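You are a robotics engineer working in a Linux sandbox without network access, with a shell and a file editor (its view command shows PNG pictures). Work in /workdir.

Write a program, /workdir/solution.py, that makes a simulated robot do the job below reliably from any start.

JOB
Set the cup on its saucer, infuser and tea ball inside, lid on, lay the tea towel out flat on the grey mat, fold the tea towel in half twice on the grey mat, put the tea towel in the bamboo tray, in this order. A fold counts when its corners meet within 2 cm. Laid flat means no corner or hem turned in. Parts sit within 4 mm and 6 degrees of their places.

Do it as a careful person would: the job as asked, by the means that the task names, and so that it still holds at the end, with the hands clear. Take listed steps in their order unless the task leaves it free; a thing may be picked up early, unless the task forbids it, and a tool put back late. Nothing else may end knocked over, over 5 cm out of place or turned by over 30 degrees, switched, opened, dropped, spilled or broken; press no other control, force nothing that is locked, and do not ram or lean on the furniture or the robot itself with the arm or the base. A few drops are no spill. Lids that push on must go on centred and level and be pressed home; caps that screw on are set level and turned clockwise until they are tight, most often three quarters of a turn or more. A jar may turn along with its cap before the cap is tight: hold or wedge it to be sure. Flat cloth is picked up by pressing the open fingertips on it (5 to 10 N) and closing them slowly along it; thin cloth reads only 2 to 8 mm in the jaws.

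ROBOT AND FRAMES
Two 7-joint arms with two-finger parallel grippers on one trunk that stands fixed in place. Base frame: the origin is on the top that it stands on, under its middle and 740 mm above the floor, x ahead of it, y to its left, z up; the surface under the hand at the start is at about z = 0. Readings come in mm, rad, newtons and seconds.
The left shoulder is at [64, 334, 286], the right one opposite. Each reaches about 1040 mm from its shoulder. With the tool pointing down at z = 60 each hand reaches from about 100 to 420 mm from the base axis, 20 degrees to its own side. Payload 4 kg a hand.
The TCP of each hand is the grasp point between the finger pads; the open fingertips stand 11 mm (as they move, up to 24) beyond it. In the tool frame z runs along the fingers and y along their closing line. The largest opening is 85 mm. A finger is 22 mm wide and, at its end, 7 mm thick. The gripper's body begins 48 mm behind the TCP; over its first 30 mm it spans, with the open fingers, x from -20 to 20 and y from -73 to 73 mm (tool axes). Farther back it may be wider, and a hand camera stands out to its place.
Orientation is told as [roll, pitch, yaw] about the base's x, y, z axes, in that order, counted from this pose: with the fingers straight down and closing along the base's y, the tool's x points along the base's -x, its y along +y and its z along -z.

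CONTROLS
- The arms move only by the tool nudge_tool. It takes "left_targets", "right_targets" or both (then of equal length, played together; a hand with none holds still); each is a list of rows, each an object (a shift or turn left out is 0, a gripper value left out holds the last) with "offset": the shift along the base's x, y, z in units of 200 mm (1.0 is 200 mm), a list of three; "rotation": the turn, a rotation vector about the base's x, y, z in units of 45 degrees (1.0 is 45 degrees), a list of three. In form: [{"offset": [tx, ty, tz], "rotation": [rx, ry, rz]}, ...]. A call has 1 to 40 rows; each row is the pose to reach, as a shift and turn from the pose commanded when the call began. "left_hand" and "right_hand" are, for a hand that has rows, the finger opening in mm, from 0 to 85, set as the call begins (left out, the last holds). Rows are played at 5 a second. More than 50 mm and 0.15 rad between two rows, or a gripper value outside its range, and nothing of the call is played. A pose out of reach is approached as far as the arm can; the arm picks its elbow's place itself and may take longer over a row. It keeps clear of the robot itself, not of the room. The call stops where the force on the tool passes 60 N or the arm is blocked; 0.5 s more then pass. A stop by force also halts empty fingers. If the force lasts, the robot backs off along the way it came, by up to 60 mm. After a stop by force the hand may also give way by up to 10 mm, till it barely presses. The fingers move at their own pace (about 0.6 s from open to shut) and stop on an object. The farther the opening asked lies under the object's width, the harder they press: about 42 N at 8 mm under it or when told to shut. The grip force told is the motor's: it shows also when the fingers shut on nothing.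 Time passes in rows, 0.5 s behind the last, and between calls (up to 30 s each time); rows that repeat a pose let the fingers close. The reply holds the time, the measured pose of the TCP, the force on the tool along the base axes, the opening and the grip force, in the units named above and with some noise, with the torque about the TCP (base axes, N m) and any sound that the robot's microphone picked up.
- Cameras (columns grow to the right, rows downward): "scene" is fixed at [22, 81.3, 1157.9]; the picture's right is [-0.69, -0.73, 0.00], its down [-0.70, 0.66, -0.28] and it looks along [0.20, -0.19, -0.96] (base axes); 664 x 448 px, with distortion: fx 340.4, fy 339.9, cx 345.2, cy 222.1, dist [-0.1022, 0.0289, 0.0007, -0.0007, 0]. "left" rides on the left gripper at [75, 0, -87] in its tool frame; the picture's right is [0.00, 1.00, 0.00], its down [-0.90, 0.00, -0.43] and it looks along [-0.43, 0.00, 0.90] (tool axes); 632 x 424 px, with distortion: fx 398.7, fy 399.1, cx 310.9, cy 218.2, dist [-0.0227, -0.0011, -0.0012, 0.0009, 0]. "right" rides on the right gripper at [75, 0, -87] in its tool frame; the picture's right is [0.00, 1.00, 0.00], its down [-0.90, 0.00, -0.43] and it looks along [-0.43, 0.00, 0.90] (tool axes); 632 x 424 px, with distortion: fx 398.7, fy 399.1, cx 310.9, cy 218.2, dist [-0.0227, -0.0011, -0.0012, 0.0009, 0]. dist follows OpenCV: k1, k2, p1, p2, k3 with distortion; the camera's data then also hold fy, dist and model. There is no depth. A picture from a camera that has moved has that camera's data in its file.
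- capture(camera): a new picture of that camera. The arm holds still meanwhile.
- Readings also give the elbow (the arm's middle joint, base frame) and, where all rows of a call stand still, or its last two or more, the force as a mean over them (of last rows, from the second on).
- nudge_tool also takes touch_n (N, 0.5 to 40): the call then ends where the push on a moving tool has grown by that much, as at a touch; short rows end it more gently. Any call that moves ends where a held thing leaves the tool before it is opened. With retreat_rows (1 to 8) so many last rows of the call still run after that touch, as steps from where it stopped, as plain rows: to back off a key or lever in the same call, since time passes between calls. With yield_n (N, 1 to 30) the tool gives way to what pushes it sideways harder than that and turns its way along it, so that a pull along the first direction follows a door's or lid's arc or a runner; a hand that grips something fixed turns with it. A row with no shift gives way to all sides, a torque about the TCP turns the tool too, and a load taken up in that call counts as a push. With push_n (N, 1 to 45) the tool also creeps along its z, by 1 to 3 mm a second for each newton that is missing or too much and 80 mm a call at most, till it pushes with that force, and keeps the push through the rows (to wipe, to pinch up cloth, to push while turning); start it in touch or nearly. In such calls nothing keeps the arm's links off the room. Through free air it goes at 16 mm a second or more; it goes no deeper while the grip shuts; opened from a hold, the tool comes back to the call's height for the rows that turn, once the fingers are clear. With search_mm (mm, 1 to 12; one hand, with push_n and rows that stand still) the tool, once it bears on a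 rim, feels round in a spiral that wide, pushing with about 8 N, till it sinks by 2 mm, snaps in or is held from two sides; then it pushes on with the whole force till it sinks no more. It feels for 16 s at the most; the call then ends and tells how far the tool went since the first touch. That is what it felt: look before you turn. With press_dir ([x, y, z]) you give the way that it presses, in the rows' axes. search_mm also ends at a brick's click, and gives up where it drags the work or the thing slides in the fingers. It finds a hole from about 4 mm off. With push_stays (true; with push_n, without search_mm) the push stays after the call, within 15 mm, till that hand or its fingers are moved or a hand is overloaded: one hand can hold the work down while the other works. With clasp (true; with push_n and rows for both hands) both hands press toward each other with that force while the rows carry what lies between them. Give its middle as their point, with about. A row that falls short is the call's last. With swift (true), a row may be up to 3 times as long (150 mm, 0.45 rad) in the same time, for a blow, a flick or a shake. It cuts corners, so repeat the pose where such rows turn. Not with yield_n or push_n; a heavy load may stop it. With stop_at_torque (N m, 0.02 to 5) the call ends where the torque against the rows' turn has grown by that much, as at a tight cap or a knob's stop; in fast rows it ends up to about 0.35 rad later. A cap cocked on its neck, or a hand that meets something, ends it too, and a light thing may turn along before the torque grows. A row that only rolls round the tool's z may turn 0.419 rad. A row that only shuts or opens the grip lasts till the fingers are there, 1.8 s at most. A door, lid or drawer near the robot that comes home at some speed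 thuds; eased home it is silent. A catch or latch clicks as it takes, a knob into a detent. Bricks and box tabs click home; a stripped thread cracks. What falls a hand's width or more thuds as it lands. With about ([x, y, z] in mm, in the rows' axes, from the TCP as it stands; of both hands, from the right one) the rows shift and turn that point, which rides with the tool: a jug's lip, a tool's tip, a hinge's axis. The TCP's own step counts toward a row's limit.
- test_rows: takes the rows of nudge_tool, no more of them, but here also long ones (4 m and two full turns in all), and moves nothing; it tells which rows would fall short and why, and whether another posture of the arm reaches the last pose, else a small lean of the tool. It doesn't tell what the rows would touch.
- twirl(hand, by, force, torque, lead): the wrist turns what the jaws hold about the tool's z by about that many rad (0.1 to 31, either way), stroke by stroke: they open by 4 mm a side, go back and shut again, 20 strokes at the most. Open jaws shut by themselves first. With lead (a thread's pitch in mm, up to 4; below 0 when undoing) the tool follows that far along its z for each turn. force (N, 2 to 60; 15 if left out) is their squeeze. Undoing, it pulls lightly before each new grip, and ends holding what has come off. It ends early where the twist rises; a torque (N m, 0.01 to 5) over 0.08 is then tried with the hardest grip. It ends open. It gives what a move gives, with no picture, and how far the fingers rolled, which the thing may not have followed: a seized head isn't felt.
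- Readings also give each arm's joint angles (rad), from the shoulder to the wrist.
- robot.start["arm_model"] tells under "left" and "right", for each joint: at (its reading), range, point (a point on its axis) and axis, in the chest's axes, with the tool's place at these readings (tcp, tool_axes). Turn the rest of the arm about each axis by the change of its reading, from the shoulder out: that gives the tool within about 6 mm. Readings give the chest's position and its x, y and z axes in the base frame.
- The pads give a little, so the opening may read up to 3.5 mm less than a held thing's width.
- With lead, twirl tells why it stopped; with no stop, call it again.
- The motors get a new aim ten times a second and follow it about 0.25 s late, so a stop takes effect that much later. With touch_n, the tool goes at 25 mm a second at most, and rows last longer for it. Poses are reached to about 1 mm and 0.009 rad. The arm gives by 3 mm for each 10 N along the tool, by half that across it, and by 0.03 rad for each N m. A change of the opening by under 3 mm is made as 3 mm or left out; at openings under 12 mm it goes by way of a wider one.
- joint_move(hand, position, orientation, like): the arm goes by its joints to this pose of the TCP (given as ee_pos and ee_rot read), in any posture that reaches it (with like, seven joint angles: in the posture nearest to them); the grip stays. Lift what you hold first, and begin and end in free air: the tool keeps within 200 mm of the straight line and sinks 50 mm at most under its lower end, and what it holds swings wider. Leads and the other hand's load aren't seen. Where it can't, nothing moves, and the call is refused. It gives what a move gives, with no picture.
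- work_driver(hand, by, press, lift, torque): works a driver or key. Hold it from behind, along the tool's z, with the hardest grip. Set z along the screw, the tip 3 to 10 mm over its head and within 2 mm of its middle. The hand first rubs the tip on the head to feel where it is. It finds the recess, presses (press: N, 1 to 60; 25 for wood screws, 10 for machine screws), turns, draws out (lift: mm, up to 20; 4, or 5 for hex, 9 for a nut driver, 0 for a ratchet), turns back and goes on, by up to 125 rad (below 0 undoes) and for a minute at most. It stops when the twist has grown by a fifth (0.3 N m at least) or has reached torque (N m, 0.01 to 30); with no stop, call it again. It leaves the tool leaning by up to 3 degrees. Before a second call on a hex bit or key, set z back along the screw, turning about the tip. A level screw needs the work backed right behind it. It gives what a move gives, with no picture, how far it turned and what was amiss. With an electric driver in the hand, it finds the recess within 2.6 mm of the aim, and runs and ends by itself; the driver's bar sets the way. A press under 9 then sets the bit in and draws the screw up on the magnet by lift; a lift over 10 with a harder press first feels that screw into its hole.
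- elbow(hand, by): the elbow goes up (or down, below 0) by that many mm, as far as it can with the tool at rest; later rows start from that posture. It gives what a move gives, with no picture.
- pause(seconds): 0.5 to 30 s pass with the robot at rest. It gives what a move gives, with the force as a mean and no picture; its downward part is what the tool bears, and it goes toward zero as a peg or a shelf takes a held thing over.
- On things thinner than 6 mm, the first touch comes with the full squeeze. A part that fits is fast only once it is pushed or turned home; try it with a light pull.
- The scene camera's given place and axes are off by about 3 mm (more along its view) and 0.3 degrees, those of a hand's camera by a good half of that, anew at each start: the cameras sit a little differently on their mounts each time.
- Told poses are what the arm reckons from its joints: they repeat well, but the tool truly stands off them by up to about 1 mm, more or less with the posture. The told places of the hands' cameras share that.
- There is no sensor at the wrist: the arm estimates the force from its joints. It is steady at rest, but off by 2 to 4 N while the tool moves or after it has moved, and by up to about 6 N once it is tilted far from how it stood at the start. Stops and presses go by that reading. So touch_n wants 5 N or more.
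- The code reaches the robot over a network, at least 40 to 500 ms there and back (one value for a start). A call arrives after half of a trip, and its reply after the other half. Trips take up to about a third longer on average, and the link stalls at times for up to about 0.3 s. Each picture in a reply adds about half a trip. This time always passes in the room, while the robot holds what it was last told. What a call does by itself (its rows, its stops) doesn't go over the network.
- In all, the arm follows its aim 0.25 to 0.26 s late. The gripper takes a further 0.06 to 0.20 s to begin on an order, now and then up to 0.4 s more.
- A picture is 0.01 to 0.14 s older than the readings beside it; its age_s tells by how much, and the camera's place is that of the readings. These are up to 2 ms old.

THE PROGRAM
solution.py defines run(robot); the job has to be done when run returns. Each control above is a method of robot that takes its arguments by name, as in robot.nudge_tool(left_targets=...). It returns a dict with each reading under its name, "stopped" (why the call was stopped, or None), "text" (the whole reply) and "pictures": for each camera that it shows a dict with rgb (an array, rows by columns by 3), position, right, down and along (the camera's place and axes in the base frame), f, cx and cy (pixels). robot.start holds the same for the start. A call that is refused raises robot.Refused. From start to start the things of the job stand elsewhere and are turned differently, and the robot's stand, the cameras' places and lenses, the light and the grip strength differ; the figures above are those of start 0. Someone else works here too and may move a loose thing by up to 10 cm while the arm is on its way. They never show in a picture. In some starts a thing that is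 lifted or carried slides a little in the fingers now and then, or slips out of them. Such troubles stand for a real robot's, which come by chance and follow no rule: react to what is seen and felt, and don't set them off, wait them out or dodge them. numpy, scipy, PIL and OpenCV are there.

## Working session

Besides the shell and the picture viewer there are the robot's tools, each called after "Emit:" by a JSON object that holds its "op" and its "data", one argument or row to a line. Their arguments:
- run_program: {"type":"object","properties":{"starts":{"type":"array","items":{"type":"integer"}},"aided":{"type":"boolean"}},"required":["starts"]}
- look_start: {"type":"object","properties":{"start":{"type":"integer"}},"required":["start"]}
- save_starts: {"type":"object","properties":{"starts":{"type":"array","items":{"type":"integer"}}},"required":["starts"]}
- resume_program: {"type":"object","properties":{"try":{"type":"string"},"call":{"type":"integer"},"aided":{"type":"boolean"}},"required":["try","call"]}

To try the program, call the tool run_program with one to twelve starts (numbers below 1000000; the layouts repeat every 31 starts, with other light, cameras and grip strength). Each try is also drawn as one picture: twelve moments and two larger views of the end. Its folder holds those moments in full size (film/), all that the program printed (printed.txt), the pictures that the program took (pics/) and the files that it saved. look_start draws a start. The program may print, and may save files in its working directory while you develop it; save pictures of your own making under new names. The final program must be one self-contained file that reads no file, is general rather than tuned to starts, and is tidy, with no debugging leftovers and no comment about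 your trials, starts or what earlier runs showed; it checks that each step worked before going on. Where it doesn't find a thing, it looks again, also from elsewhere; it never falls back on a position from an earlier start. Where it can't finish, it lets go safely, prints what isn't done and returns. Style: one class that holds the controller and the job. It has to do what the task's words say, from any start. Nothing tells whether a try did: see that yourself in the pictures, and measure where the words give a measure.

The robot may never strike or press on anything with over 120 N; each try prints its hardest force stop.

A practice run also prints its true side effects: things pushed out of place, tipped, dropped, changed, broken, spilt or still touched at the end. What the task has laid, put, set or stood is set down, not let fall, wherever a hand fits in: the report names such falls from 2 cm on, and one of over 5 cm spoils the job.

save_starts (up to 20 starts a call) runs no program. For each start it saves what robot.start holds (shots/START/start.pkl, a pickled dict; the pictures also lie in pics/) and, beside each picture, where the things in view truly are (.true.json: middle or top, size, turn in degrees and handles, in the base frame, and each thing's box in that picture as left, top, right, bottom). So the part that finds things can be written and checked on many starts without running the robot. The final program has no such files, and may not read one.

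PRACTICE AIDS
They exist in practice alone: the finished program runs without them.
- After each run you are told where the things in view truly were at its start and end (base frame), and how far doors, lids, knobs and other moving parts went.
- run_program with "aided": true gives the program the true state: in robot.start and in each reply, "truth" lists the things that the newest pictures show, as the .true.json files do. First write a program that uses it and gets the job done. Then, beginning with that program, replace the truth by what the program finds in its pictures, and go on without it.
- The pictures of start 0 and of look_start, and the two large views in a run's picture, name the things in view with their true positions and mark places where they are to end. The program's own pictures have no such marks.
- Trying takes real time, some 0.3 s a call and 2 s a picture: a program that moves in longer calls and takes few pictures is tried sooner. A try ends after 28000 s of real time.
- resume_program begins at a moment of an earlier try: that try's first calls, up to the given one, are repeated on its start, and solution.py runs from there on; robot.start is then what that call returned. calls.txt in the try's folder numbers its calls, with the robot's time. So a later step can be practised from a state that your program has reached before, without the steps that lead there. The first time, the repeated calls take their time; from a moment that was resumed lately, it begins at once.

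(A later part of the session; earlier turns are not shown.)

```bash
cd /workdir/dev && cat p_see.py
```

```text
    # --------------------------------------------------------------- seeing things

    def likeness(self, tones, hue):
        """How well tones fit a hue, however deep or pale it shows, from 0 to 1."""
        depth = np.hypot(*hue)
        if depth == 0:
            return np.exp(-(tones[..., :2] ** 2).sum(-1) / 0.11 ** 2)
        along, aside = tones[..., :2] @ hue / depth, self.cross(tones, np.array(hue)) / depth
        return np.clip(2 * along / depth - 0.3, 0, 1) * np.exp(-(aside / 0.11) ** 2)

    def find_rectangle(self, pictures, likeness, size, top):
        """The block of that size whose border best fits a likeness of tones, or None."""
        scale, band, votes = 2.5, 12, 0.0
        for picture in pictures:
            tones, seen, origin = self.top_view(picture, "tones", WORK + top * UP, 720, scale)
            votes = votes + seen * (likeness(tones) - 0.5)
        votes = np.clip(votes, -0.5, 0.5).astype(np.float32)
        reach = int((np.hypot(*size) / 2 + band) / scale)
        x, y = np.meshgrid(*[np.arange(-reach, reach + 1) * scale] * 2)

        def match(yaw):
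            beyond = self.outside(self.block([0, 0], yaw, np.array(size) / 2, 14, top), np.stack([x, y, 0 * x], -1))
            kernel = -np.clip(beyond / scale, -1, 1) * (np.abs(beyond) < band)
            _, score, _, place = cv2.minMaxLoc(cv2.filter2D(votes, -1, 2 * kernel / np.abs(kernel).sum(),
                                                            borderType=cv2.BORDER_CONSTANT))
            return score, yaw, place

        yaw = max(map(match, range(0, 90 if size[0] == size[1] else 180, 5)))[1]
        score, yaw, place = max(map(match, yaw + np.arange(-3, 3.1, 0.5)))
        return self.block(origin[:2] + scale * np.array(place), yaw, np.array(size) / 2, 14, top) if score > 0.3 else None

    def find_tray(self, pictures):
        return self.find_rectangle(pictures, lambda tones: self.likeness(tones, BAMBOO), (240, 240), 28)

    def outline_match(self, picture, part, places, blur):
        """How well a part's outlines show in the picture, for each place [x, y, z of its top, tilt].

        The tilt, in radians, is about the picture's right; blur is how far off an edge may be, in mm.
        """
        ways = np.array([self.heading(angle) for angle in np.arange(0, 360, 7.5)])
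        middle, points, normals = places[:, :3].mean(0), [], []
        for radius, height, rounding in part["edges"]:
            ring = radius * ways + (height - part["height"]) * UP
            normal = np.cross(np.cross(UP, ways), picture["position"] - middle - ring)
            normal /= np.linalg.norm(normal, axis=1, keepdims=True)
            points.append(ring + rounding * normal)
            normals.append(np.sign(rounding) * normal)
        points, normals = np.concatenate(points), np.concatenate(normals)
        points = places[:, None, :3] + points + places[:, 3, None, None] * np.cross(picture["right"], points)
        inner, outer = (self.sample(picture["tones"], self.project(picture, points + side * blur * normals))
                        for side in (-1, 1))
        step = (inner - outer) @ np.r_[2 * self.unit(np.array(part["hue"])), part["bright"]]
        seen = self.sample(picture["seen"], self.project(picture, points))
        return (seen * self.likeness(inner, part["hue"]) * np.tanh(np.maximum(step, 0) / 0.4)).mean(1)

    def see_part(self, picture, name, near, reach, loose=False):
        """Where a part of the tea set shows within reach of a place of its foot: (foot, tilt, match).

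        Only a loose part, one in the fingers, may be tilted.
        """
        part = PARTS[name]
        x, y = (axis.ravel() for axis in np.meshgrid(*[np.arange(-reach, reach + 1, 2 + reach / 150)] * 2))
        places = np.r_[near + part["height"] * UP, 0] + np.c_[x, y, 0 * x, 0 * x]
        chunks = np.array_split(places, 1 + len(places) // 2000)
        best = places[np.argmax(np.concatenate([self.outline_match(picture, part, chunk, 2.2) for chunk in chunks]))]
        ray = best[:3] - picture["position"]
        pixel = np.linalg.norm(ray) / picture["f"]
        places = best + self.random.normal(size=(500, 4)) * [1.5, 1.5, 1.5, 0.04 * loose]
        places[:, :3] += self.random.normal(size=(500, 1)) * 4 * self.unit(ray)
        for blur in np.geomspace(2.0, 1.2 * pixel, 9):
            match = self.outline_match(picture, part, places, blur)
            elite = places[np.argsort(match)[-50:]]
            best = elite.mean(0)
            places = best + self.random.normal(size=(300, 50)) @ (elite - best) * 1.15 / np.sqrt(50)
        turned = np.cross(picture["right"], UP) * best[3]
        return best[:3] - part["height"] * (UP + turned), np.degrees(best[3]), match.max()

    def spot_part(self, picture, name, near, reach, least):
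        """The foot of a standing part, if it shows at least that well. A stacked part keeps its height."""
        foot, _, match = self.see_part(picture, name, near, reach)
        if match < least:
            return None
        floor = near[2] if name in self.stacked else 4.0 * (self.outside(self.tea_tray, foot) < 0)
        ray = foot + PARTS[name]["edges"][0][1] * UP - picture["position"]
        return foot + ray * (floor - foot[2]) / ray[2]

    # ---------------------------------------------------------- finding the things

    def survey_table(self):
        """Look over the table, from other places if need be, for the mat and the two trays."""
        pictures = []
        for shift in ELSEWHERE:
            pictures += [self.look(hand, point + shift, *view) for hand, point, *view in VIEWS]
            self.mat = self.find_rectangle(pictures, lambda tones: self.likeness(tones, GREY), (860, 540), 0)
            self.tea_tray = self.find_rectangle(pictures, lambda tones: np.clip(-0.6 - 2 * tones[..., 2], 0, 1), (200, 200), 14)
            self.tray = self.find_tray(pictures)
            if self.mat and self.tea_tray and self.tray:
                return
        raise Trouble("the mat and the trays are not all to be seen")

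    def find_parts(self):
        """Find the saucer and the parts that are not on it yet, looking round the tea tray for as long as one is missing."""
        missing = [name for name in PARTS if name not in self.stacked]
        for shift in (*ELSEWHERE, [200, -200, 0]):
            middle = self.tea_tray["centre"] + [-40, -70, 0] + shift
            picture = self.look("left", middle, 165, 440)
            for name in missing[:]:
                least = 0.2 if name == "saucer" else 0.4
                foot = self.spot_part(picture, name, middle + 4 * UP, 270, least)
                if foot is not None:
                    self.note_place(name, foot)
                    missing.remove(name)
            if not missing:
                return
        raise Trouble(f"the {missing[0]} is not to be seen standing")

    def note_place(self, name, foot):
        """Keep where a part stands; the saucer and what is stacked on it stand together."""
        stack = ["saucer", *self.stacked]
        self.feet[name] = foot
        for other in stack if name in stack else []:
            self.feet[other] = np.r_[foot[:2], self.feet[other][2]]
```

```bash
cd /workdir/dev && cat p_tea.py harness.py y3.py
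```

```text
    # ------------------------------------------------------------------ the tea set

    def grasp_pose(self, name):
        """The left hand's pose on a part, as upright as reach allows and clear of all else there and at the saucer."""
        part, others, choices = PARTS[name], self.obstacles(name), []
        height, width = part["grip"]
        for yaw, pitch in product(range(120, 226, 15), range(10, 31, 2)):
            lift = (height + 11 * np.sin(np.radians(pitch))) * UP
            poses = [self.make_pose("left", foot + lift, yaw, pitch) for foot in (self.feet[name], self.seat(name))]
            room = min(self.clearance(poses[0], width + 20, [thing for thing in others if thing is not self.tea_tray]),
                       self.clearance(poses[1], width + 20, self.fixtures), 12)
            if all(self.in_reach("left", pose) and self.twist("left", pose) < 320 for pose in poses):
                choices.append((pitch + abs(yaw - 165) / 10 - 2 * room, poses[0]))
        if not choices:
            raise Trouble(f"the {name} is out of reach")
        return min(choices, key=lambda choice: choice[0])[1]

    def seat(self, name):
        """Where a part's foot belongs."""
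        base, height, _ = PARTS[name]["seat"]
        return self.feet[base] + height * UP

    def way_over(self, goal, name, hang):
        """Waypoints that keep the left hand, and a part whose foot hangs that far under it, low but clear."""
        start, others = self.pose("left"), self.obstacles(name)
        path = np.linspace(start, goal, 3 + int(self.gap(start, goal) / 25))
        berth = min(150, *np.hypot(*path[[0, -1], :2].T))
        path[:, :2] *= np.maximum(berth / np.hypot(*path[:, :2].T), 1)[:, None]
        for pose in path:
            under = [thing["top"] for thing in others[len(self.fixtures):]
                     if self.outside(thing, pose[:3]) < PARTS[name]["radius"] + 55]
            pose[2] = max(under, default=0) + hang + 12
        path[-1] = goal
        path[:-1, 2] = np.maximum(path[:-1, 2], path[1:, 2])
        return [self.raised("left", path[0, 2]), *path[1:]]

    def pick_up(self, name):
        """Grip a part, after a last look from just above it. Returns its foot's place from the fingertips."""
        part = PARTS[name]
        height, width = part["grip"]
        for _ in range(4):
            grasp, expected = self.grasp_pose(name), self.feet[name]
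            hover = self.shifted(grasp, (part["height"] + 28 - height) * UP)
            travel = max(145, hover[2]) * UP
            self.go({"left": [self.raised("left", travel[2]), self.shifted(hover, travel - hover[2] * UP), hover]},
                    opening=width + 20)
            foot = self.spot_part(self.capture("left"), name, expected, 30, 0.25)
            if foot is None:
                self.find_parts()
                continue
            self.feet[name] = foot
            if self.gap(foot, expected) > 10:
                continue
            grasp, hover = (self.shifted(pose, foot - expected) for pose in (grasp, hover))
            self.go({"left": self.shifted(hover, -15 * UP)}, rigid=True)
            self.move({"left": grasp}, step=8, rigid=True, touch_n=6)
            if self.pose("left")[2] < grasp[2] + 3:
                self.grip(["left"], 0, hold=1)
                if abs(self.width("left") - width) < 4.5:
                    self.holding.add("left")
                    return foot - self.pose("left")[:3]
            self.release(name)
        raise Trouble(f"the {name} cannot be gripped")

    def release(self, name):
        self.grip(["left"], PARTS[name]["grip"][1] + 18)
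        self.holding.discard("left")
        self.move({"left": self.shifted(self.pose("left"), 45 * UP)})

    def line_up(self, name, offset):
        """See the held part and its base in one picture; returns the hand's pose that seats it, and the new offset."""
        base, height, _ = PARTS[name]["seat"]
        if abs(self.width("left") - PARTS[name]["grip"][1]) > 5:
            raise Trouble(f"the {name} slipped out")
        picture, pose = self.capture("left"), self.pose("left")
        target, _, match = self.see_part(picture, base, self.feet[base], 25)
        if match < 0.1:
            raise Trouble(f"the {base} is not where it was")
        foot, tilt, match = self.see_part(picture, name, pose[:3] + offset, 10, name in ("cup", "infuser"))
        if match < 0.12:
            raise Trouble(f"the {name} sits badly in the fingers")
        self.note_place(base, np.r_[target[:2], self.feet[base][2]])
        offset = Rotation.from_rotvec(-tilt * picture["right"], degrees=True).apply(foot - pose[:3])
        return np.r_[target + height * UP - offset, pose[3], pose[4] + tilt, pose[5]], offset

    def set_down(self, name, offset):
        """Carry the held part over its base and lower it until it is felt to sit; after a miss, aim beside."""
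        base, height, slack = PARTS[name]["seat"]
        rise = PARTS[base]["height"] - height
        seated = np.r_[self.seat(name) - offset, self.pose("left")[3:]]
        self.go({"left": self.way_over(self.shifted(seated, (rise + 26) * UP), name, -offset[2])}, step=28, rigid=True)
        for attempt in range(8):
            seated, offset = self.line_up(name, offset)
            aim = self.shifted(seated, min(attempt // 2, 1.5) * self.heading(137.5 * attempt))
            self.go({"left": [self.shifted(aim, (rise + above) * UP) for above in (20, 7)]}, step=15, rigid=True)
            if slack is None:
                # The fingers do not fit into the infuser: they stop at its rim.
                self.move({"left": self.shifted(aim, (rise - PARTS[name]["grip"][0]) * UP)}, step=4, rigid=True, touch_n=5)
                return self.release(name)
            self.move({"left": self.shifted(aim, -5 * UP)}, step=4, rigid=True, touch_n=5)
            if self.pose("left")[2] < seated[2] + slack:
                return self.release(name)
            self.go({"left": self.shifted(self.pose("left"), (seated[2] + rise + 26 - self.pose("left")[2]) * UP)},
                    step=10, rigid=True)
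        raise Trouble(f"the {name} does not go onto the {base}")

    def put_back(self, name, offset):
        """Stand a part that is still in the fingers where it was picked up."""
        if self.width("left") > PARTS[name]["grip"][1] - 8:
            back = np.r_[self.feet[name] - offset, self.pose("left")[3:]]
            self.move({"left": self.way_over(self.shifted(back, 20 * UP), name, -offset[2])}, step=28)
            self.move({"left": self.shifted(back, -6 * UP)}, step=4, touch_n=5)
        self.release(name)

    def sits_right(self, name):
        """Look from above whether a part is in its place."""
        seat = self.seat(name)
        picture = self.look("left", seat * [1, 1, 0] + 70 * UP, 165, 240)
        saucer = self.spot_part(picture, "saucer", self.feet["saucer"], 110, 0.15)
        if saucer is None:
            return False
        self.note_place("saucer", saucer)
        foot, _, match = self.see_part(picture, name, self.seat(name), 12)
        play = 15 if name == "ball" else 5
        return match > 0.25 and self.gap(foot, saucer) < play and abs(foot[2] - seat[2]) < play + 4

    def add_part(self, name):
        """Put a part of the tea set in its place, in a few tries."""
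        for _ in range(4):
            offset = self.pick_up(name)
            try:
                self.set_down(name, offset)
                if self.sits_right(name):
                    self.feet[name] = self.seat(name)
                    self.stacked.append(name)
                    return
                self.note(f"the {name} is not in its place")
            except Trouble as trouble:
                self.note(trouble)
                self.put_back(name, offset)
            self.find_parts()
        raise Trouble(f"the {name} cannot be put in its place")


import time, os, pickle, traceback
np.set_printoptions(suppress=True, precision=1, linewidth=200)
_LOG = open('log.txt', 'w')
def log(*a): print(*a, file=_LOG, flush=True)
_Q = np.sqrt(.5)
def UV(p): return np.array([_Q*(p[0]-p[1]), _Q*(p[0]+p[1]), p[2]])
def WW(u, v, z=0): return np.array([_Q*(u+v), _Q*(v-u), z])
class Dev(TeaService):
    def __init__(s, robot):
        s.n = 0; s.tr = robot.start.get('truth'); s.k = 0; s.things = {}; s.T0=time.time()
        s.note_truth(robot.start)
        super().__init__(robot)
        if 'left_ee_pos' not in s.state: s.command('pause', seconds=.5)
    def note_truth(s, r):
        for x in r.get('truth') or []: s.things[x['name']] = x
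    def command(s, name, **k):
        t = time.time(); r = super().command(name, **k); s.n += 1; s.note_truth(r)
        if name == 'capture':
            x = s.things.get('tea towel')
            log(f'#{s.n} cap', k['camera'], *([[UV(c).round().astype(int).tolist() for c in x['own_corners']], x['lies_open'], x['top_z']] if x and r.get('truth') else []))
        else:
            ex = [l[:90] for l in r['text'].split('\n') if not l.startswith(('left', 'right', 'chest', 'time'))]
            hs = [h for h in HANDS if h+'_targets' in k or k.get('hand') == h]
            if name in ('joint_move', 'elbow'): ex.append(r[k['hand']+'_joint angles'])
            log(f"#{s.n} t={r.get('time_s')}", name if name!='nudge_tool' else '', *[f"{h[0].upper()}{UV(s.pose(h))} tw{s.twist(h,s.pose(h)):.0f} {s.pose(h)[4:].round()} w{s.width(h)} F{np.array(r[h+'_wrist_force']).round().astype(int)}" +(f" E{UV(r['right_elbow']).round()}" if h=='right' else '') for h in hs], *ex)
        return r
    def move(s, *a, **k):
        r = super().move(*a, **k)
        if r == 'fell short': log('   FELL SHORT', {h: UV(np.atleast_2d(p)[-1]) for h, p in a[0].items()}, {h: s.state[h+'_joint angles'] for h in a[0]})
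        return r
    def see_towel(s, picture, around, *a, **k):
        t = super().see_towel(picture, around, *a, **k); s.k += 1
        if t:
            im, seen, org = s.top_view(picture, "rgb", [t['centre'][0], t['centre'][1], 2], 270)
            im = im[:, :, ::-1].copy(); im[~seen] //= 2
            px = lambda p: tuple((p-org)[:2].round().astype(int).tolist())
            x = s.things.get('tea towel'); cs = np.array(x['own_corners']) if x else np.zeros((0, 3))
            for c in cs: cv2.circle(im, px(c), 6, (0, 0, 255), 1)
            im = im[::-1].copy()
            for tip in t['tips']:
                q = px(tip['point']); q = (q[0], im.shape[0]-1-q[1]); cv2.circle(im, q, 2, (0, 255, 0), -1)
                if tip['odds'] > -1.2: cv2.putText(im, f"{tip['odds']:.1f}", q, 0, .6, (0, 255, 255), 2)
            cv2.imwrite(f'v{s.k:02d}_{s.n}.png', im)
            pickle.dump(dict(picture={k: v for k, v in picture.items() if k != 'tones'}, around=around, cs=cs, open=x and x['lies_open']), open(f'v{s.k:02d}_{s.n}.pkl', 'wb'))
            log('   seen', s.k, 'whole', t['whole'], 'area %.3f' % (t['area']/LONG/SHORT), [(UV(p['point'])[:2].round().astype(int).tolist(), round(float(p['score']), 2)) for p in t['tips'] if p['score'] > .35])
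        return t
    def truth_site(s):
        T = {x['name']: x for x in pickle.load(open('/workdir/dev/truths.pkl', 'rb'))[int(os.getcwd().split('start')[-1]) % 31]}
        s.across = s.heading(-45); s.along = s.heading(45)
        s.mat = s.block(T['grey mat']['top'], 135, (430, 270), 0, 0)
        s.tray = s.block(T['bamboo tray']['centre'], T['bamboo tray']['yaw'], (120, 120), 18, 28)
        c = np.mean([T[n]['centre'] for n in ('tall tea cup', 'tea ball')], 0); sa = np.array(T['wooden saucer']['centre'])
        lo = max(UV(sa)[0]+52, UV(c)[0]+115); hi = UV(s.tray['centre'])[0]-124
        s.site = WW((lo+hi)/2, UV(s.mat['centre'])[1]+270-196); log('site', UV(s.site))
        s.tea_tray = s.block(c, T['tall tea cup']['yaw'], (100, 100), 10, 14); s.feet = {'saucer': sa*[1,1,0], 'lid': np.r_[sa[:2], 79]}
        import json; s.grey = s.grey or {}
    def check_fold(s, t, w):
        if t: f = s.frame(t); log('   fold size', f[3], 'fill %.3f' % (t['area']/f[3].prod()), 'at', UV(f[0]), 'az %.1f' % s.azimuth(f[1]))
        x = s.things.get('tea towel')
        if x and s.tr: c = np.array(x['own_corners']); d = s.gap(c[:, None], c[None]); log('   TRUE fold', int(w[1]), 'spread', round(d[d < 200].max()), [UV(p).round().astype(int).tolist() for p in c], x['lies_open'])
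        return super().check_fold(t, w)
    def lies_flat(s, t, tol):
        r = super().lies_flat(t, tol); x = s.things.get('tea towel')
        if s.state['time_s'] > getattr(s, 'LIMIT', 1e9) and not r: raise Trouble('time')
        if t['area'] > .85*LONG*SHORT:
            f = s.frame(t); c = s.corners(t); true = ''
            if x and s.tr:
                cs = np.array(x['own_corners']); k = [np.argmin(s.gap(cs, p)) for p in c]
                true = ' '.join('%d/%d' % ((p-cs[i])@s.unit(p-f[0]), cs[i][2]) for p, i in zip(c, k))
            log('   FLAT?', r, x and x['lies_open'], 'tol %.1f' % tol, s.gap(c, np.roll(c, -1, 0)).round(), UV(f[0]-s.site)[:2].round(), 'az %.0f' % s.azimuth(f[1]), 'gaps', s.gap(c[:, None], t['outline']).min(1).round(), true)
        return r
    def note(s, t): log('!! trouble', t)
def traced(*names):
    for n in names:
        def wrap(f, n=n):
            def g(s, *a, **k):
                log('>>', n, *[x for x in a if isinstance(x, (str, int, float))]); r = f(s, *a, **k)
                if isinstance(r, (bool, float, np.floating, np.bool_)): log('<<', n, r)
                return r
            return g
        if hasattr(Dev, n): setattr(Dev, n, wrap(getattr(Dev, n)))
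def run(robot):
    s = Dev(robot)
    try: experiment(s)
    except Exception: log(traceback.format_exc()); print('EXC', traceback.format_exc()[-300:])
    log('real', round(time.time()-s.T0))
N={'saucer':'wooden saucer','cup':'tall tea cup','infuser':'tea infuser','ball':'tea ball','lid':'tea cup lid'}
def see_part(s,picture,name,near,reach,loose=False):
    r=TeaService.see_part(s,picture,name,near,reach,loose); x=s.things.get(N[name])
    log('   see',name,reach,'at',r[0],'tilt %.1f match %.2f'%r[1:],'err',x and r[0]-np.r_[x['centre'][:2],x['centre'][2]-PARTS[name]['height']/2],x and x['tilt'])
    return r
Dev.see_part=see_part
def note(s,t): log('!! trouble',t); print('retry:',t)
Dev.note=note
traced('find_parts','pick_up','set_down','put_back','sits_right','line_up')
def experiment(s):
    s.survey_table(); s.find_parts()
    for n in ('cup','infuser','ball','lid'): s.add_part(n)
    s.go({'left':s.retire('left')}); print('DONE')
```

```bash
cd /workdir/dev && cat p_clothvis.py p_cloth.py
```

```text
    # ---------------------------------------------------------- seeing the towel

    def see_towel(self, picture, around, height=2.0):
        """Outline and corners of the towel in a picture, or None."""
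        image, seen, origin = self.top_view(picture, "rgb", [around[0], around[1], height], 400)
        image = cv2.GaussianBlur(image.astype(np.float32), (0, 0), 0.8)
        hue = (np.log((image[..., 2] + 10) / (image[..., 0] + 10)) - picture["grey"] @ [-1, 1, 0]) * seen
        if (hue > 0.5).sum() < 400:
            return None
        blue = np.clip((hue - np.median(hue[hue > 0.5]) + 0.5) / 0.4, 0, 1) * seen
        mask = cv2.morphologyEx((blue > 0.35).astype(np.uint8), cv2.MORPH_OPEN, np.ones((3, 3)))
        mask = cv2.morphologyEx(mask, cv2.MORPH_CLOSE, cv2.getStructuringElement(cv2.MORPH_ELLIPSE, (15, 15)))
        ring = max(cv2.findContours(mask, cv2.RETR_EXTERNAL, cv2.CHAIN_APPROX_NONE)[0], key=cv2.contourArea)
        area = cv2.contourArea(ring, True)
        if abs(area) < 600:
            return None
        ring = ring[::int(np.sign(area)), 0].astype(float)
        ring = np.r_[ring, ring[:1]]
        walked = np.r_[0, np.cumsum(np.linalg.norm(np.diff(ring, axis=0), axis=1))]
        ring = np.stack([np.interp(np.arange(walked[-1]), walked, ring[:, k]) for k in (0, 1)], 1)
        clear = self.sample(cv2.erode(seen.astype(np.uint8), np.ones((9, 9))), ring[None])[0] > 0
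        towel = {"outline": np.c_[ring + origin[:2], np.zeros(len(ring))], "area": abs(area), "whole": clear.all(),
                 "blue": blue, "origin": origin}
        towel["centre"] = towel["outline"].mean(0)
        towel["tips"] = [self.describe_tip(towel, index) for index in self.tip_indices(towel["outline"]) if clear[index]]
        return towel

    def frame(self, towel):
        """The least rectangle round the towel: middle, axes (across and along the site) and size along them."""
        middle, size, turn = cv2.minAreaRect(towel["outline"][:, :2].astype(np.float32))
        quarters = round((self.azimuth(self.across) - turn) / 90)
        across = self.heading(turn + 90 * quarters)
        return np.r_[middle, 0.0], across, np.cross(UP, across), np.roll(size, quarters)

    def corners(self, towel):
        """Where the middle parts of the towel's four sides would meet, anticlockwise from the near left."""
        middle, across, along, size = self.frame(towel)
        points = np.stack([(towel["outline"] - middle) @ axis for axis in (across, along)], 1)
        lines = []
        for axis, side in ((0, -1), (1, -1), (0, 1), (1, 1)):
            part = points[(side * points[:, axis] > 0) & (np.abs(points[:, 1 - axis]) < 0.36 * size[1 - axis])]
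            slope, offset = np.polyfit(part[:, 1 - axis], part[:, axis], 1)
            lines.append([*np.roll([1, -slope], axis), -offset])
        meets = np.cross(lines, np.roll(lines, -1, 0))
        return middle + meets[:, :2] / meets[:, 2:] @ [across, along]

    def tip_indices(self, outline):
        """Where an anticlockwise outline, one point a mm, comes to a point."""
        ahead, behind = np.roll(outline, -20, 0) - outline, np.roll(outline, 20, 0) - outline
        angle = np.degrees(np.arctan2(self.cross(ahead, behind), (ahead * behind).sum(1))) % 360
        sharpest = np.min([np.roll(angle, k) for k in range(-10, 11)], 0)
        return np.flatnonzero((angle < 145) & (angle == sharpest))

    def describe_tip(self, towel, index):
        """A point of the outline, with a score for how well the stripes there fit a corner of the towel.

        "odds" are the log odds that it is a corner, from that score, its sharpness and how far it stands out.
        """
        outline = towel["outline"]
        sides = [self.unit(outline[(index + 20 * way) % len(outline)] - outline[index]) for way in (1, -1)]
        tip = {"index": index, "point": outline[index], "sides": sides, "score": 0.0}
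        bluntness = max(np.degrees(np.arccos(sides[0] @ sides[1])) - 92, 0)
        a, b = np.meshgrid(np.arange(2.0, 46), np.arange(2.0, 42))
        stripes = np.maximum(np.clip(4.0 - np.abs(a + 0.5 - STRIPE * LONG), 0, 2),
                             np.clip(3.6 - np.abs(b + 0.5 - STRIPE * SHORT), 0, 2))
        for span in (22, 42):
            hems = []
            for way in (1, -1):
                points = outline[(index + way * np.arange(4, span)) % len(outline)]
                middle = points.mean(0)
                along = np.linalg.svd(points - middle, full_matrices=False)[2][0]
                hems.append((middle, along * np.sign(along @ (middle - outline[index])),
                             np.abs(self.cross(points - middle, along)).max()))
            (first, ahead, bow), (second, behind, other_bow) = hems
            if self.cross(ahead, behind) < 0.88 or max(bow, other_bow) > 2.5:
                continue
            point = first + ahead * self.cross(second - first, behind) / self.cross(ahead, behind)
            if self.gap(point, outline[index]) > 6:
                continue
            for long, short in ((ahead, behind), (behind, ahead)):
                places = point - towel["origin"] + a[..., None] * long + b[..., None] * short
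                white = 1 - self.sample(towel["blue"], places)
                score = np.corrcoef(white.ravel(), stripes.ravel())[0, 1] if white.std() > 0.01 else 0.0
                if score > tip["score"]:
                    tip.update(point=point, sides=[ahead, behind], score=score)
        tip["odds"] = (8 * max(tip["score"] - 0.45, 0) - 0.05 * bluntness
                       + 0.009 * self.gap(tip["point"], towel["centre"]) - 1)
        return tip

    # ------------------------------------------------------- looking at the towel

    def site_point(self, across, along, height=0.0):
        """A point given from the middle of the towel's site; across leads from the left hand to the right."""
        return self.site + across * self.across + along * self.along + height * UP

    def look_at_towel(self, hand, point, yaw, distance, height=2.0):
        return self.see_towel(self.look(hand, point, yaw, distance, -20 if hand == "left" else -12), point, height)

    def survey_towel(self, point, distance=570, height=2.0):
        """Look at the towel where it should lie, and search for it if it does not show there whole."""
        towel = self.look_at_towel("left", point, self.azimuth(self.across) + 180, distance, height)
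        return towel if towel and towel["whole"] else self.search_towel(height)

    def search_towel(self, height=2.0):
        """Look for the towel with the right hand, wherever the overhead camera or the last look suggests."""
        self.move({hand: self.retire(hand) for hand in HANDS})
        around = self.site_point(250, -120)
        towel = self.see_towel(self.capture("scene"), around)
        for yaw in (180, 135, 225):
            around = towel["centre"] if towel else around
            towel = self.look_at_towel("right", around, yaw, 530, height) or towel
            if towel and towel["whole"]:
                break
        if not towel:
            raise Trouble("the towel is not to be seen")
        return towel

    # --------------------------------------------------------- pinching the towel

    def table_pose(self, hand, point, yaw, pitch):
        """The pose that sets both fingertips on the table about the point."""
        return self.make_pose(hand, point * [1, 1, 0] + 11 * np.sin(np.radians(abs(pitch))) * UP, yaw, pitch)

    def pinch_poses(self, hand, point, closing, opening=PINCH):
        """The table poses that close along that line, in reach and clear of all else."""
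        poses = []
        for side in (90, -90):
            for pitch in sorted(range(-36, 37, 3), key=abs):
                pose = self.table_pose(hand, point, self.azimuth(closing) + side, pitch)
                if (25 < self.twist(hand, pose) < 335 and self.in_reach(hand, pose)
                        and self.clearance(pose, opening, self.obstacles()) > 1):
                    poses.append(pose)
                    break
        return poses

    def tip_pinches(self, hand, tip, hem=None):
        """Ways to pinch a tip, as (cost, pose); best is to close square to a hem that leaves it in that direction."""
        middle = self.unit(tip["sides"][0] + tip["sides"][1])
        grips = [(40, tip["point"] + 22 * middle, middle), (90, tip["point"] + 20 * middle, np.cross(UP, middle))]
        if tip["score"] > SURE or hem is not None and tip["sides"][0] @ tip["sides"][1] < 0.3:
            for edge in tip["sides"]:
                inward = self.unit(middle - (middle @ edge) * edge)
                grips.append((0 if hem is None or edge @ hem > 0.7 else 70, tip["point"] + 14 * edge + 16 * inward, inward))
        return [(cost + 3 * abs(pose[4]), pose)
                for cost, point, closing in grips for pose in self.pinch_poses(hand, point, closing)]

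    def strain(self, hand, yaw, points):
        """A cost for how near the wrist comes to its stops at those points, and the hand to other things at the last."""
        worst = max(abs(yaw - self.bearing(hand, point) - 180) for point in points)
        room = self.clearance(np.r_[points[-1], yaw, 0, 0], PINCH, self.obstacles())
        return 0.3 * worst + 3 * max(0, worst - 140) + 2 * max(0, -room)

    def pinch(self, poses, opening=PINCH):
        """Press the open fingertips on the cloth and shut them; any other free hand makes way."""
        for hand in set(HANDS) - set(poses) - self.holding:
            if self.gap(self.pose(hand), self.rest_pose(hand)) > 20:
                self.go({hand: self.retire(hand)})
        self.go({hand: self.shifted(pose, 150 * UP) for hand, pose in poses.items()}, opening=opening)
        for hand in poses:
            self.straighten(hand)
        self.go({hand: self.shifted(pose, 12 * UP) for hand, pose in poses.items()})
        for hand, pose in poses.items():
            self.holding.add(hand)
            self.move({hand: self.shifted(pose, -10 * UP)}, step=5, rigid=True, touch_n=6)
            self.grip([hand], 0, hold=1, push_n=8)
            self.check_hold()

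    def check_hold(self):
        if not all(0.7 < self.width(hand) < 25 for hand in self.holding):
            raise Trouble("the towel is not in the fingers")

    def carry(self, paths, **options):
        """A move with the towel in the fingers."""
        self.go(paths, **options)
        self.check_hold()

    def let_go(self, hands, opening=PINCH):
        self.grip(hands, opening)
        self.holding -= set(hands)
        self.move({hand: self.shifted(self.pose(hand), -60 * self.fingers(self.pose(hand))) for hand in hands})

    def put_down_towel(self):
        """Lower whatever still hangs in the fingers onto the site and let go."""
        for hand in sorted(self.holding, key=self.width):
            pose = self.pose(hand)
            if self.holding == {hand} and self.width(hand) > 0.7 and pose[2] > 30:
                side = -1 if hand == "left" else 1
                course = self.site_point(60 * side, 120, max(pose[2], 130)), self.site_point(90 * side, -60, 12)
                if self.move({hand: [np.r_[point, pose[3], 0, 0] for point in course]}) == "fell short":
                    self.straighten(hand)
                    self.move({hand: np.r_[course[1], pose[3], 0, 0]})
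            self.let_go([hand])
            self.move({hand: self.retire(hand)})

    # -------------------------------------------------------- spreading the towel

    def pair_path(self, stations):
        """Waypoints for both hands from pairs of points; each hand turns with the line between the two."""
        poses = {hand: self.pose(hand) for hand in HANDS}
        start = self.azimuth(poses["right"] - poses["left"])
        paths = {hand: [] for hand in HANDS}
        for points in stations:
            turn = self.wrapped(self.azimuth(points[1] - points[0]) - start)
            for hand, point in zip(HANDS, points):
                pose = self.eased(hand, np.r_[point, poses[hand][3] + turn, 0.0, 0.0])
                paths[hand].append(self.cleared(hand, pose, PINCH))
        return paths

    @staticmethod
    def station(middle, direction, width):
        return middle - width / 2 * direction, middle + width / 2 * direction

    def pair_station(self):
        left, right = self.pose("left")[:3], self.pose("right")[:3]
        return (left + right) / 2, self.unit((right - left) * [1, 1, 0]), self.gap(left, right)

    def carry_pair(self, middle, direction):
        """Lift what both hands hold and bring it to hang there."""
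        start, first, width = self.pair_station()
        turn = self.wrapped(self.azimuth(direction) - self.azimuth(first))
        start[2] = max(start[2], 200)
        self.carry(self.pair_path([
            self.station(start + (middle - start) * share, self.heading(self.azimuth(first) + turn * share), width - 6)
            for share in np.linspace(0, 1, 2 + int(abs(turn) / 30))]))

    def pull_taut(self):
        """Move the hands apart until the cloth between them pulls; returns their distance."""
        middle, direction, _ = self.pair_station()
        self.move(self.pair_path([self.station(middle, direction, np.hypot(LONG, SHORT))]), step=4.5, touch_n=5)
        self.check_hold()
        return self.pair_station()[2]

    def hem_course(self):
        """The places that the middle of a held short hem passes as the towel is laid.

        The towel is drawn over the table's edge first, so that its far hem trails.
        """
        return [self.site_point(0, along, height)
                for along, height in ((150, 380), (270, 365), (270, 325), (150, 290), (-102, 35), (-140, 20))]

    def hem_stations(self, hand):
        """The points that this hand passes as it lays the towel by a short hem."""
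        return [self.station(place, self.across, SHORT - 30)[HANDS.index(hand)] for place in self.hem_course()]

    def lay_by_hem(self, width):
        """Draw the towel, hanging by a short hem, down onto its site; the opened fingers sweep that hem outward."""
        self.go(self.pair_path([self.station(place, self.across, width - 10) for place in self.hem_course()[1:]]), step=38)
        self.grip(HANDS, PINCH)
        self.holding.clear()
        self.move({hand: [self.shifted(self.pose(hand), -ahead * self.along - 10 * UP) for ahead in (10, 52)]
                   for hand in HANDS}, step=18)

    def lay_for_next_corner(self, width):
        """Draw the towel, hanging by a diagonal or a long hem, down so that a free corner trails onto the site."""
        if width > LONG:
            turn, course = 0, ((-165, 240, 290, 10), (-160, 170, 215, 10), (-135, -20, 100, 15), (-115, -130, 8, 45))
        else:
            turn, course = -35, ((125, 213, 330, 10), (50, 105, 235, 10), (-89, -93, 35, 10), (-115, -130, 8, 10))
        direction = self.heading(self.azimuth(self.across) + turn)
        self.carry(self.pair_path([(self.site_point(*left), self.site_point(*left) + (width - slack) * direction)
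                                   for *left, slack in course]))

    def stretch_and_lay(self):
        """Stretch what both hands hold and lay the towel by it, once it is a short hem.

        Until then the right hand moves on from corner to corner, while the left one keeps its hold.
        """
        for _ in range(4):
            self.carry_pair(self.hem_course()[0], self.across)
            width = self.pull_taut()
            if width < SHORT:
                return self.lay_by_hem(width)
            self.lay_for_next_corner(width)
            self.let_go(["right"])
            self.pinch({"right": self.second_corner("right")})
        raise Trouble("no short hem comes to hand")

    def hems(self, towel):
        """The stretches of the outline that may be free short hems, as (doubt, first tip, second tip)."""
        found = []
        for first, second in permutations(towel["tips"], 2):
            reach = second["point"] - first["point"]
            shortfall = SHORT - np.linalg.norm(reach)
            outline = np.roll(towel["outline"], -first["index"], 0)
            stretch = outline[:(second["index"] - first["index"]) % len(outline) + 1] - first["point"]
            bow = np.abs(self.cross(stretch, self.unit(reach))).max()
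            doubt = np.logaddexp(0, [-first["odds"], -second["odds"]]).sum() + max(shortfall, bow) / 60
            if -12 < shortfall < 90 and bow < 45 and doubt < 4 * towel["area"] / (LONG * SHORT) - 0.8:
                found.append((doubt, first, second))
        return found

    def best_hem_hold(self, towel):
        """The best poses in which to take a free short hem with both hands, or None."""
        choices = []
        for doubt, *tips in self.hems(towel):
            for order in (tips, tips[::-1]):
                line = self.unit(order[1]["point"] - order[0]["point"])
                turn = self.wrapped(self.azimuth(self.across) - self.azimuth(line))
                if not -55 < turn < 110:
                    continue
                options = [[(cost + self.strain(hand, pose[3] + turn, self.hem_stations(hand)), pose)
                            for cost, pose in self.tip_pinches(hand, order[k], (1 - 2 * k) * line)]
                           for k, hand in enumerate(HANDS)]
                choices += [(300 * doubt + a + b, {"left": left, "right": right})
                            for a, left in options[0] for b, right in options[1]
                            if self.between_hands((left, right), PINCH) > 40]
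        return min(choices, key=lambda choice: choice[0])[1] if choices else None

    def drag_by_corner(self, towel):
        """Hang the towel from its likeliest corner in the right hand and draw it out over the mat."""
        start, end = self.site_point(-120, 130, 480), self.site_point(265, -235, 8)
        choices = []
        for tip in towel["tips"]:
            turn = self.wrapped(self.azimuth(start - end) - self.azimuth(tip["sides"][0] + tip["sides"][1]))
            merit = 150 * tip["odds"] - 2 * max(0, self.outside(self.mat, tip["point"]) + 20) + self.random.uniform(0, 80)
            for cost, pose in self.tip_pinches("right", tip):
                yaw = self.make_pose("right", (start + end) / 2, pose[3] + turn)[3]
                choices.append((cost + self.strain("right", yaw, (start, end)) - merit, pose, yaw))
        if not choices:
            raise Trouble("no part of the towel is in reach")
        _, pose, yaw = min(choices, key=lambda choice: choice[0])
        self.pinch({"right": pose})
        above = np.r_[(pose[:2] + self.site[:2]) / 2, 440]
        self.carry({"right": [self.raised("right", 200), np.r_[above, (pose[3] + yaw) / 2, 0, 0], np.r_[start, yaw, 0, 0]]})
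        self.carry({"right": np.r_[end, yaw, 0, 0]})

    def second_corner(self, hand):
        """A pinch for the free hand: best a corner a short hem away from the held one.

        The left hand, which begins, may also take the far end; the right one takes a corner that trails.
        """
        view = (self.site_point(25, -30), 180, 570) if hand == "left" else (self.site_point(70, 40), 215, 450)
        towel = self.look_at_towel(hand, *view)
        held, choices = self.pose(OTHER[hand]), []
        for tip in towel["tips"] if towel else []:
            line = (tip["point"] - held[:3]) * (1 if hand == "right" else -1)
            distance = self.gap(tip["point"], held)
            if hand == "left":
                merit = 2 * distance + 300 * (tip["score"] > 0.8 and distance < LONG)
            elif line @ self.along > 120:
                merit = -2 * abs(distance - SHORT + 20)
            else:
                continue
            turn = self.azimuth(self.across) - self.azimuth(line)
            merit += 100 * tip["odds"]
            choices += [(cost + self.strain(hand, pose[3] + turn, self.hem_stations(hand)) - merit, pose)
                        for cost, pose in self.tip_pinches(hand, tip, self.unit(held[:3] - tip["point"]))
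                        if distance > 180 and self.between_hands((pose, held), PINCH) > 30]
        if not choices:
            raise Trouble("no second corner is in reach")
        return min(choices, key=lambda choice: choice[0])[1]

    def lies_flat(self, towel, tolerance):
        """Whether the towel lies open on its site, and no corner or hem falls short by more than the tolerance."""
        middle, across, _, size = self.frame(towel)
        offset, outline = middle - self.site, towel["outline"]
        if (np.abs(size - [SHORT, LONG]).max() > 15 or across @ self.across < 0.98
                or abs(offset @ self.across) > 35 or offset @ self.along < -50 or self.outside(self.mat, outline).max() > 0):
            return False
        corners = self.corners(towel)
        sides = self.gap(corners, np.roll(corners, -1, 0))
        border = np.linspace(corners, np.roll(corners, -1, 0), 12, endpoint=False).reshape(-1, 1, 3)
        return (self.gap(border, outline).min(1).max() < tolerance
                and (sides - [SHORT, LONG, SHORT, LONG]).reshape(2, 2).mean(0).min() > -6 - tolerance)

    def spread_towel(self, towel):
        """Lay the towel out flat on its site; returns how it lies.

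        It is laid again by a hem for as long as that helps, else it is shaken out from one corner.
        """
        lays, before = 0, 0.0
        for _ in range(ROUNDS):
            if self.lies_flat(towel, min(5 + 0.7 * lays, 10)):
                return towel
            share = towel["area"] / (LONG * SHORT)
            hold = self.best_hem_hold(towel) if share > min(before + 0.02, 0.9) else None
            lays, before = lays + (share > 0.9), share if hold else 0.0
            try:
                if not hold:
                    self.drag_by_corner(towel)
                self.pinch(hold or {"left": self.second_corner("left")})
                self.stretch_and_lay()
            except Trouble as trouble:
                self.note(trouble)
            self.put_down_towel()
            towel = self.survey_towel(self.site_point(0, 5))
        raise Trouble("the towel does not lie flat")

    # ---------------------------------------------------------- folding the towel

    def check_fold(self, towel, wanted):
        """The folded towel's outline has to fill a rectangle of the wanted size."""
        if not towel or not towel["whole"]:
            raise Trouble("the folded towel is not to be seen")
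        size = self.frame(towel)[3]
        if np.abs(size - wanted - 4).max() > 18 or towel["area"] < 0.84 * size.prod():
            raise Trouble("the fold came out crooked")
        return towel

    def fold_lengthwise(self, towel):
        """Lift the towel by the middles of its short hems and lay the two halves down together."""
        middle, across, along, _ = self.frame(towel)
        corners, poses = self.corners(towel), {}
        for hand, side, hem in zip(HANDS, (1, -1), (corners[2:], corners[:2])):
            point = hem.mean(0) - 12 * side * along - 3 * across
            choices = [pose for pose in self.pinch_poses(hand, point, across) if self.heading(pose[3]) @ along < 0]
            if not choices:
                raise Trouble("the short hems are out of reach")
            poses[hand] = choices[0]
        self.pinch(poses)
        held = {hand: self.pose(hand) * [1, 1, 0, 1, 1, 0] for hand in HANDS}

        def course(*places):
            return {hand: [self.shifted(pose, shift * across + height * UP) for shift, height in places]
                    for hand, pose in held.items()}

        self.carry(course((0, 156), (-106, 151)), step=25, hold=3)
        self.go(course((-86, 132), (-26, 107), (70, 16), (85, 7)), step=25)
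        self.let_go(HANDS, 30)
        return self.check_fold(self.survey_towel(middle + 10 * across, 510, 6), (SHORT / 2, LONG))

    def fold_crosswise(self, strip):
        """Lift the strip by its middle and lay the two halves down together.

        The right hand pinches the closed side and raises a ridge, in which the left hand takes both layers.
        """
        middle, across, along, size = self.frame(strip)
        yaw = self.azimuth(across) + 180
        side = strip["outline"][np.abs((strip["outline"] - middle) @ along) < 20]
        spine = middle + ((side - middle) @ across).max() * across - 3 * along
        right = self.table_pose("right", spine - 8 * across, yaw, 12)
        left = self.make_pose("left", spine - 116 * across + 26 * UP, yaw, -12)
        self.pinch({"right": right})
        self.carry({"right": self.shifted(right, 78 * UP)}, step=20)
        self.go({"left": [self.shifted(left, 170 * UP - 70 * across), self.shifted(left, 55 * UP), left]}, opening=50)
        self.holding.add("left")
        self.grip(["left"], 0, hold=1)
        if self.width("left") < 3.5:
            raise Trouble("the left hand does not hold both layers")
        line = self.site_point((spine - self.site) @ self.across - 62, 0)

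        def course(*places):
            """The left hand holds the cloth 26 mm deeper: below the right one at first, behind it at last."""
            return {"left": [np.r_[line - 57 * self.across + (ahead - 26 * laid) * self.along
                                   + (height - 26 * (1 - laid)) * UP, left[3], -12, 30 * laid]
                             for ahead, height, laid in places],
                    "right": [np.r_[line + 57 * self.across + ahead * self.along + height * UP, right[3], 12, 30 * laid]
                              for ahead, height, laid in places]}

        self.carry(course(((spine - self.site) @ self.along, 184, 0), (-180, 182, 0)), step=30, hold=3)
        self.carry(course((-130, 145, 0), (-20, 130, 0), (70, 80, 0.5), (145, 20, 1), (160, 11, 1)), step=20)
        self.let_go(HANDS, 20)
        return self.check_fold(self.survey_towel(line + 85 * self.along, 340, 10), (SHORT / 2, LONG / 2))

    def put_in_tray(self, stack):
        """Hang the folded towel from the middle of its last fold and draw it over the rim into the tray."""
        middle, across, along, size = self.frame(stack)
        back = stack["outline"][(stack["outline"] - middle) @ along > size[1] / 2 - 25]
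        spine = middle + (np.ptp(back @ across) / 2 + (back @ across).min() - middle @ across) * across
        spine += ((back[np.abs((back - spine) @ across) < 15] - middle) @ along).max() * along
        pose = self.table_pose("right", spine - 10 * along, self.azimuth(across) + 180, 0)
        self.pinch({"right": pose}, 40)
        way = self.heading(self.azimuth(self.along) + (self.tray["yaw"] - self.azimuth(self.along) + 45) % 90 - 45)

        def course(*places):
            return [self.make_pose("right", self.tray["centre"] + ahead * way + height * UP, self.azimuth(way) + 90)
                    for ahead, height in places]

        lifted = [self.shifted(pose, 110 * UP - 50 * along), self.shifted(pose, 215 * UP - 120 * along)]
        self.carry({"right": lifted + course((-220, 215))}, step=30, hold=2)
        self.carry({"right": course((-170, 150), (-60, 125), (35, 50), (75, 25), (75, 14))}, step=20)
        self.let_go(["right"], 26)
        stack = self.look_at_towel("right", self.tray["centre"], self.azimuth(way) + 90, 350, 14)
        if self.outside(self.tray, self.check_fold(stack, (SHORT / 2, LONG / 2))["outline"]).max() > -4:
            raise Trouble("the towel lies on the tray's rim")
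```

```bash
cd /workdir/dev && cat x5.py; echo ------; cat xlib2.py; echo -----; cat x1.py; echo; cat ed.py
```

```text
def fold_a(s,towel,bias=0):
    middle, across, along, _ = s.frame(towel)
    corners, poses = s.corners(towel), {}
    for hand, side, hem in zip(HANDS, (1, -1), (corners[[0,3]], corners[[1,2]])):
        point = hem.mean(0) + 12 * side * across + bias * along
        poses[hand] = [pose for pose in s.pinch_poses(hand, point, along) if s.heading(pose[3]) @ across < 0][0]
    s.pinch(poses); print('w',s.width('left'),s.width('right'))
    width=s.pair_station()[2]
    s.carry(s.pair_path([s.station(s.site_point(0,v,z),s.across,width) for v,z in ((0,110),(60,200),(265,190),(265,165))]),step=30,hold=2)
    log(cs(s))
    s.go(s.pair_path([s.station(s.site_point(0,v,z),s.across,width) for v,z in ((150,137),(10,16),(-5,7))]),step=25)
    s.let_go(HANDS,30)
    t=s.survey_towel(s.site_point(0,85),470,6); print(spread3(s),s.frame(t)[3]); return t
def fold_b(s,sheet,lift=90,dist=146,zl=24,lean=35,bias=0,W=50,end=-115,deep=24):
    middle, across, along, size = s.frame(sheet)
    yaw = s.azimuth(along) + 180
    side = sheet["outline"][np.abs((sheet["outline"] - middle) @ across) < 20]
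    spine = middle + ((side - middle) @ along).min() * along + bias * across
    right = s.table_pose("right", spine + 8 * along, yaw, -10)
    left = s.make_pose("left", spine + dist * along + zl * UP, yaw, 12)
    s.pinch({"right": right})
    s.carry({"right": s.shifted(right, lift * UP)}, step=20)
    s.go({"left": s.view_pose('left',spine+110*along+50*UP,135+180-40,260,35)},opening=85); s.capture('left')
    s.go({"left": [s.shifted(left, 130 * UP + 70 * along), s.shifted(left, 55 * UP), left]}, opening=W)
    s.capture('left'); print(cs(s))
    s.holding.add("left")
    s.grip(["left"], 0, hold=1); print('w',s.width('left'),s.width('right'),cs(s)); s.capture('left')
    half=(np.sqrt((dist-8)**2+(lift-zl)**2-deep**2)-3)/2; line=s.site_point(0,(spine-s.site)@s.along+8+half)
    def course(*places):
        return {"left": [np.r_[line + half * s.along + (ahead + deep * laid) * s.across + (height - deep * (1 - laid)) * UP, left[3], 12, lean * roll] for ahead, height, laid, roll in places],
                "right": [np.r_[line - half * s.along + ahead * s.across + height * UP, right[3], -10, lean * roll] for ahead, height, laid, roll in places]}
    s.carry(course(((spine - s.site) @ s.across, 160, 0, 0), (130, 158, 0, .5)), step=30, hold=3); print(cs(s)); s.capture('left')
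    s.carry(course((100, 118, 0,.5), (30, 105, 0,.7), (-40, 65, 0.5,1), (end+15, 20, 1,1), (end, 11, 1,1)), step=20); print(cs(s)); s.capture('left')
    s.let_go(HANDS, 20)
    t=s.survey_towel(line + (end+75) * s.across+30*s.along, 340, 10); print(spread3(s),s.frame(t)[3],s.things['tea towel']['top_z']); return t
def experiment(s):
    s.truth_site()
    t=s.survey_towel(s.site_point(0,85),470,6)
    fold_b(s,t,lift=115,dist=118,zl=52,W=45,deep=15)
------
def cs(s):
    s.capture('scene'); x=s.things['tea towel']; return [UV(c).round().astype(int).tolist() for c in x['own_corners']],x['lies_open'],x['top_z']
def variant(options):
    f='/workdir/dev/counter'; n=int(open(f).read()); open(f,'w').write(str(n+1)); v=options[n%len(options)]; print('variant',v); return v
def close(s,hand,p,yaw,d=260,pitch=-10):
    o=OTHER[hand]
    s.move({o:s.retire(o)})
    s.move({hand:[s.raised(hand,120),s.view_pose(hand,p,yaw,d,pitch)]},opening=85); s.capture(hand)

def spread3(s):
    c=np.array(s.things['tea towel']['own_corners']); d=s.gap(c[:,None],c[None]); e=np.linalg.norm(c[:,None]-c[None],axis=-1)
    return 'spread %.0f 3d %.0f'%(d[d<150].max(),e[d<150].max()),[UV(p).round().astype(int).tolist() for p in c]
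-----
traced('drag_by_corner','stretch_and_lay','pinch','pull_taut','lay_for_next_corner','lay_by_hem','search_towel','fold_lengthwise','fold_crosswise','put_in_tray','second_corner','best_hem_hold')
def experiment(s):
    s.truth_site(); s.LIMIT=330
    try:
        s.put_in_tray(s.fold_crosswise(s.fold_lengthwise(s.spread_towel(s.search_towel())))); log('DONE'); print('DONE')
    except Trouble as t:
        log('!! end',t); print(t); s.put_down_towel()

import re
class F:
    def __init__(f,n): f.n=n; f.s=open(n).read()
    def __enter__(f): return f
    def __exit__(f,t,*a):
        if t is None: open(f.n,'w').write(f.s)
    def rep(f,a,b):
        assert f.s.count(a)==1,(f.s.count(a),a); f.s=f.s.replace(a,b)
    def method(f,name,new):
        m=re.search(r'(    @staticmethod\n)?    def '+name+r'\(.*?(?=\n    def |\n    @|\n    # ---|\Z)',f.s,re.S); assert m,name
        f.s=f.s[:m.start()]+new.lstrip('\n')+f.s[m.end()+(0 if new else 1):]
```

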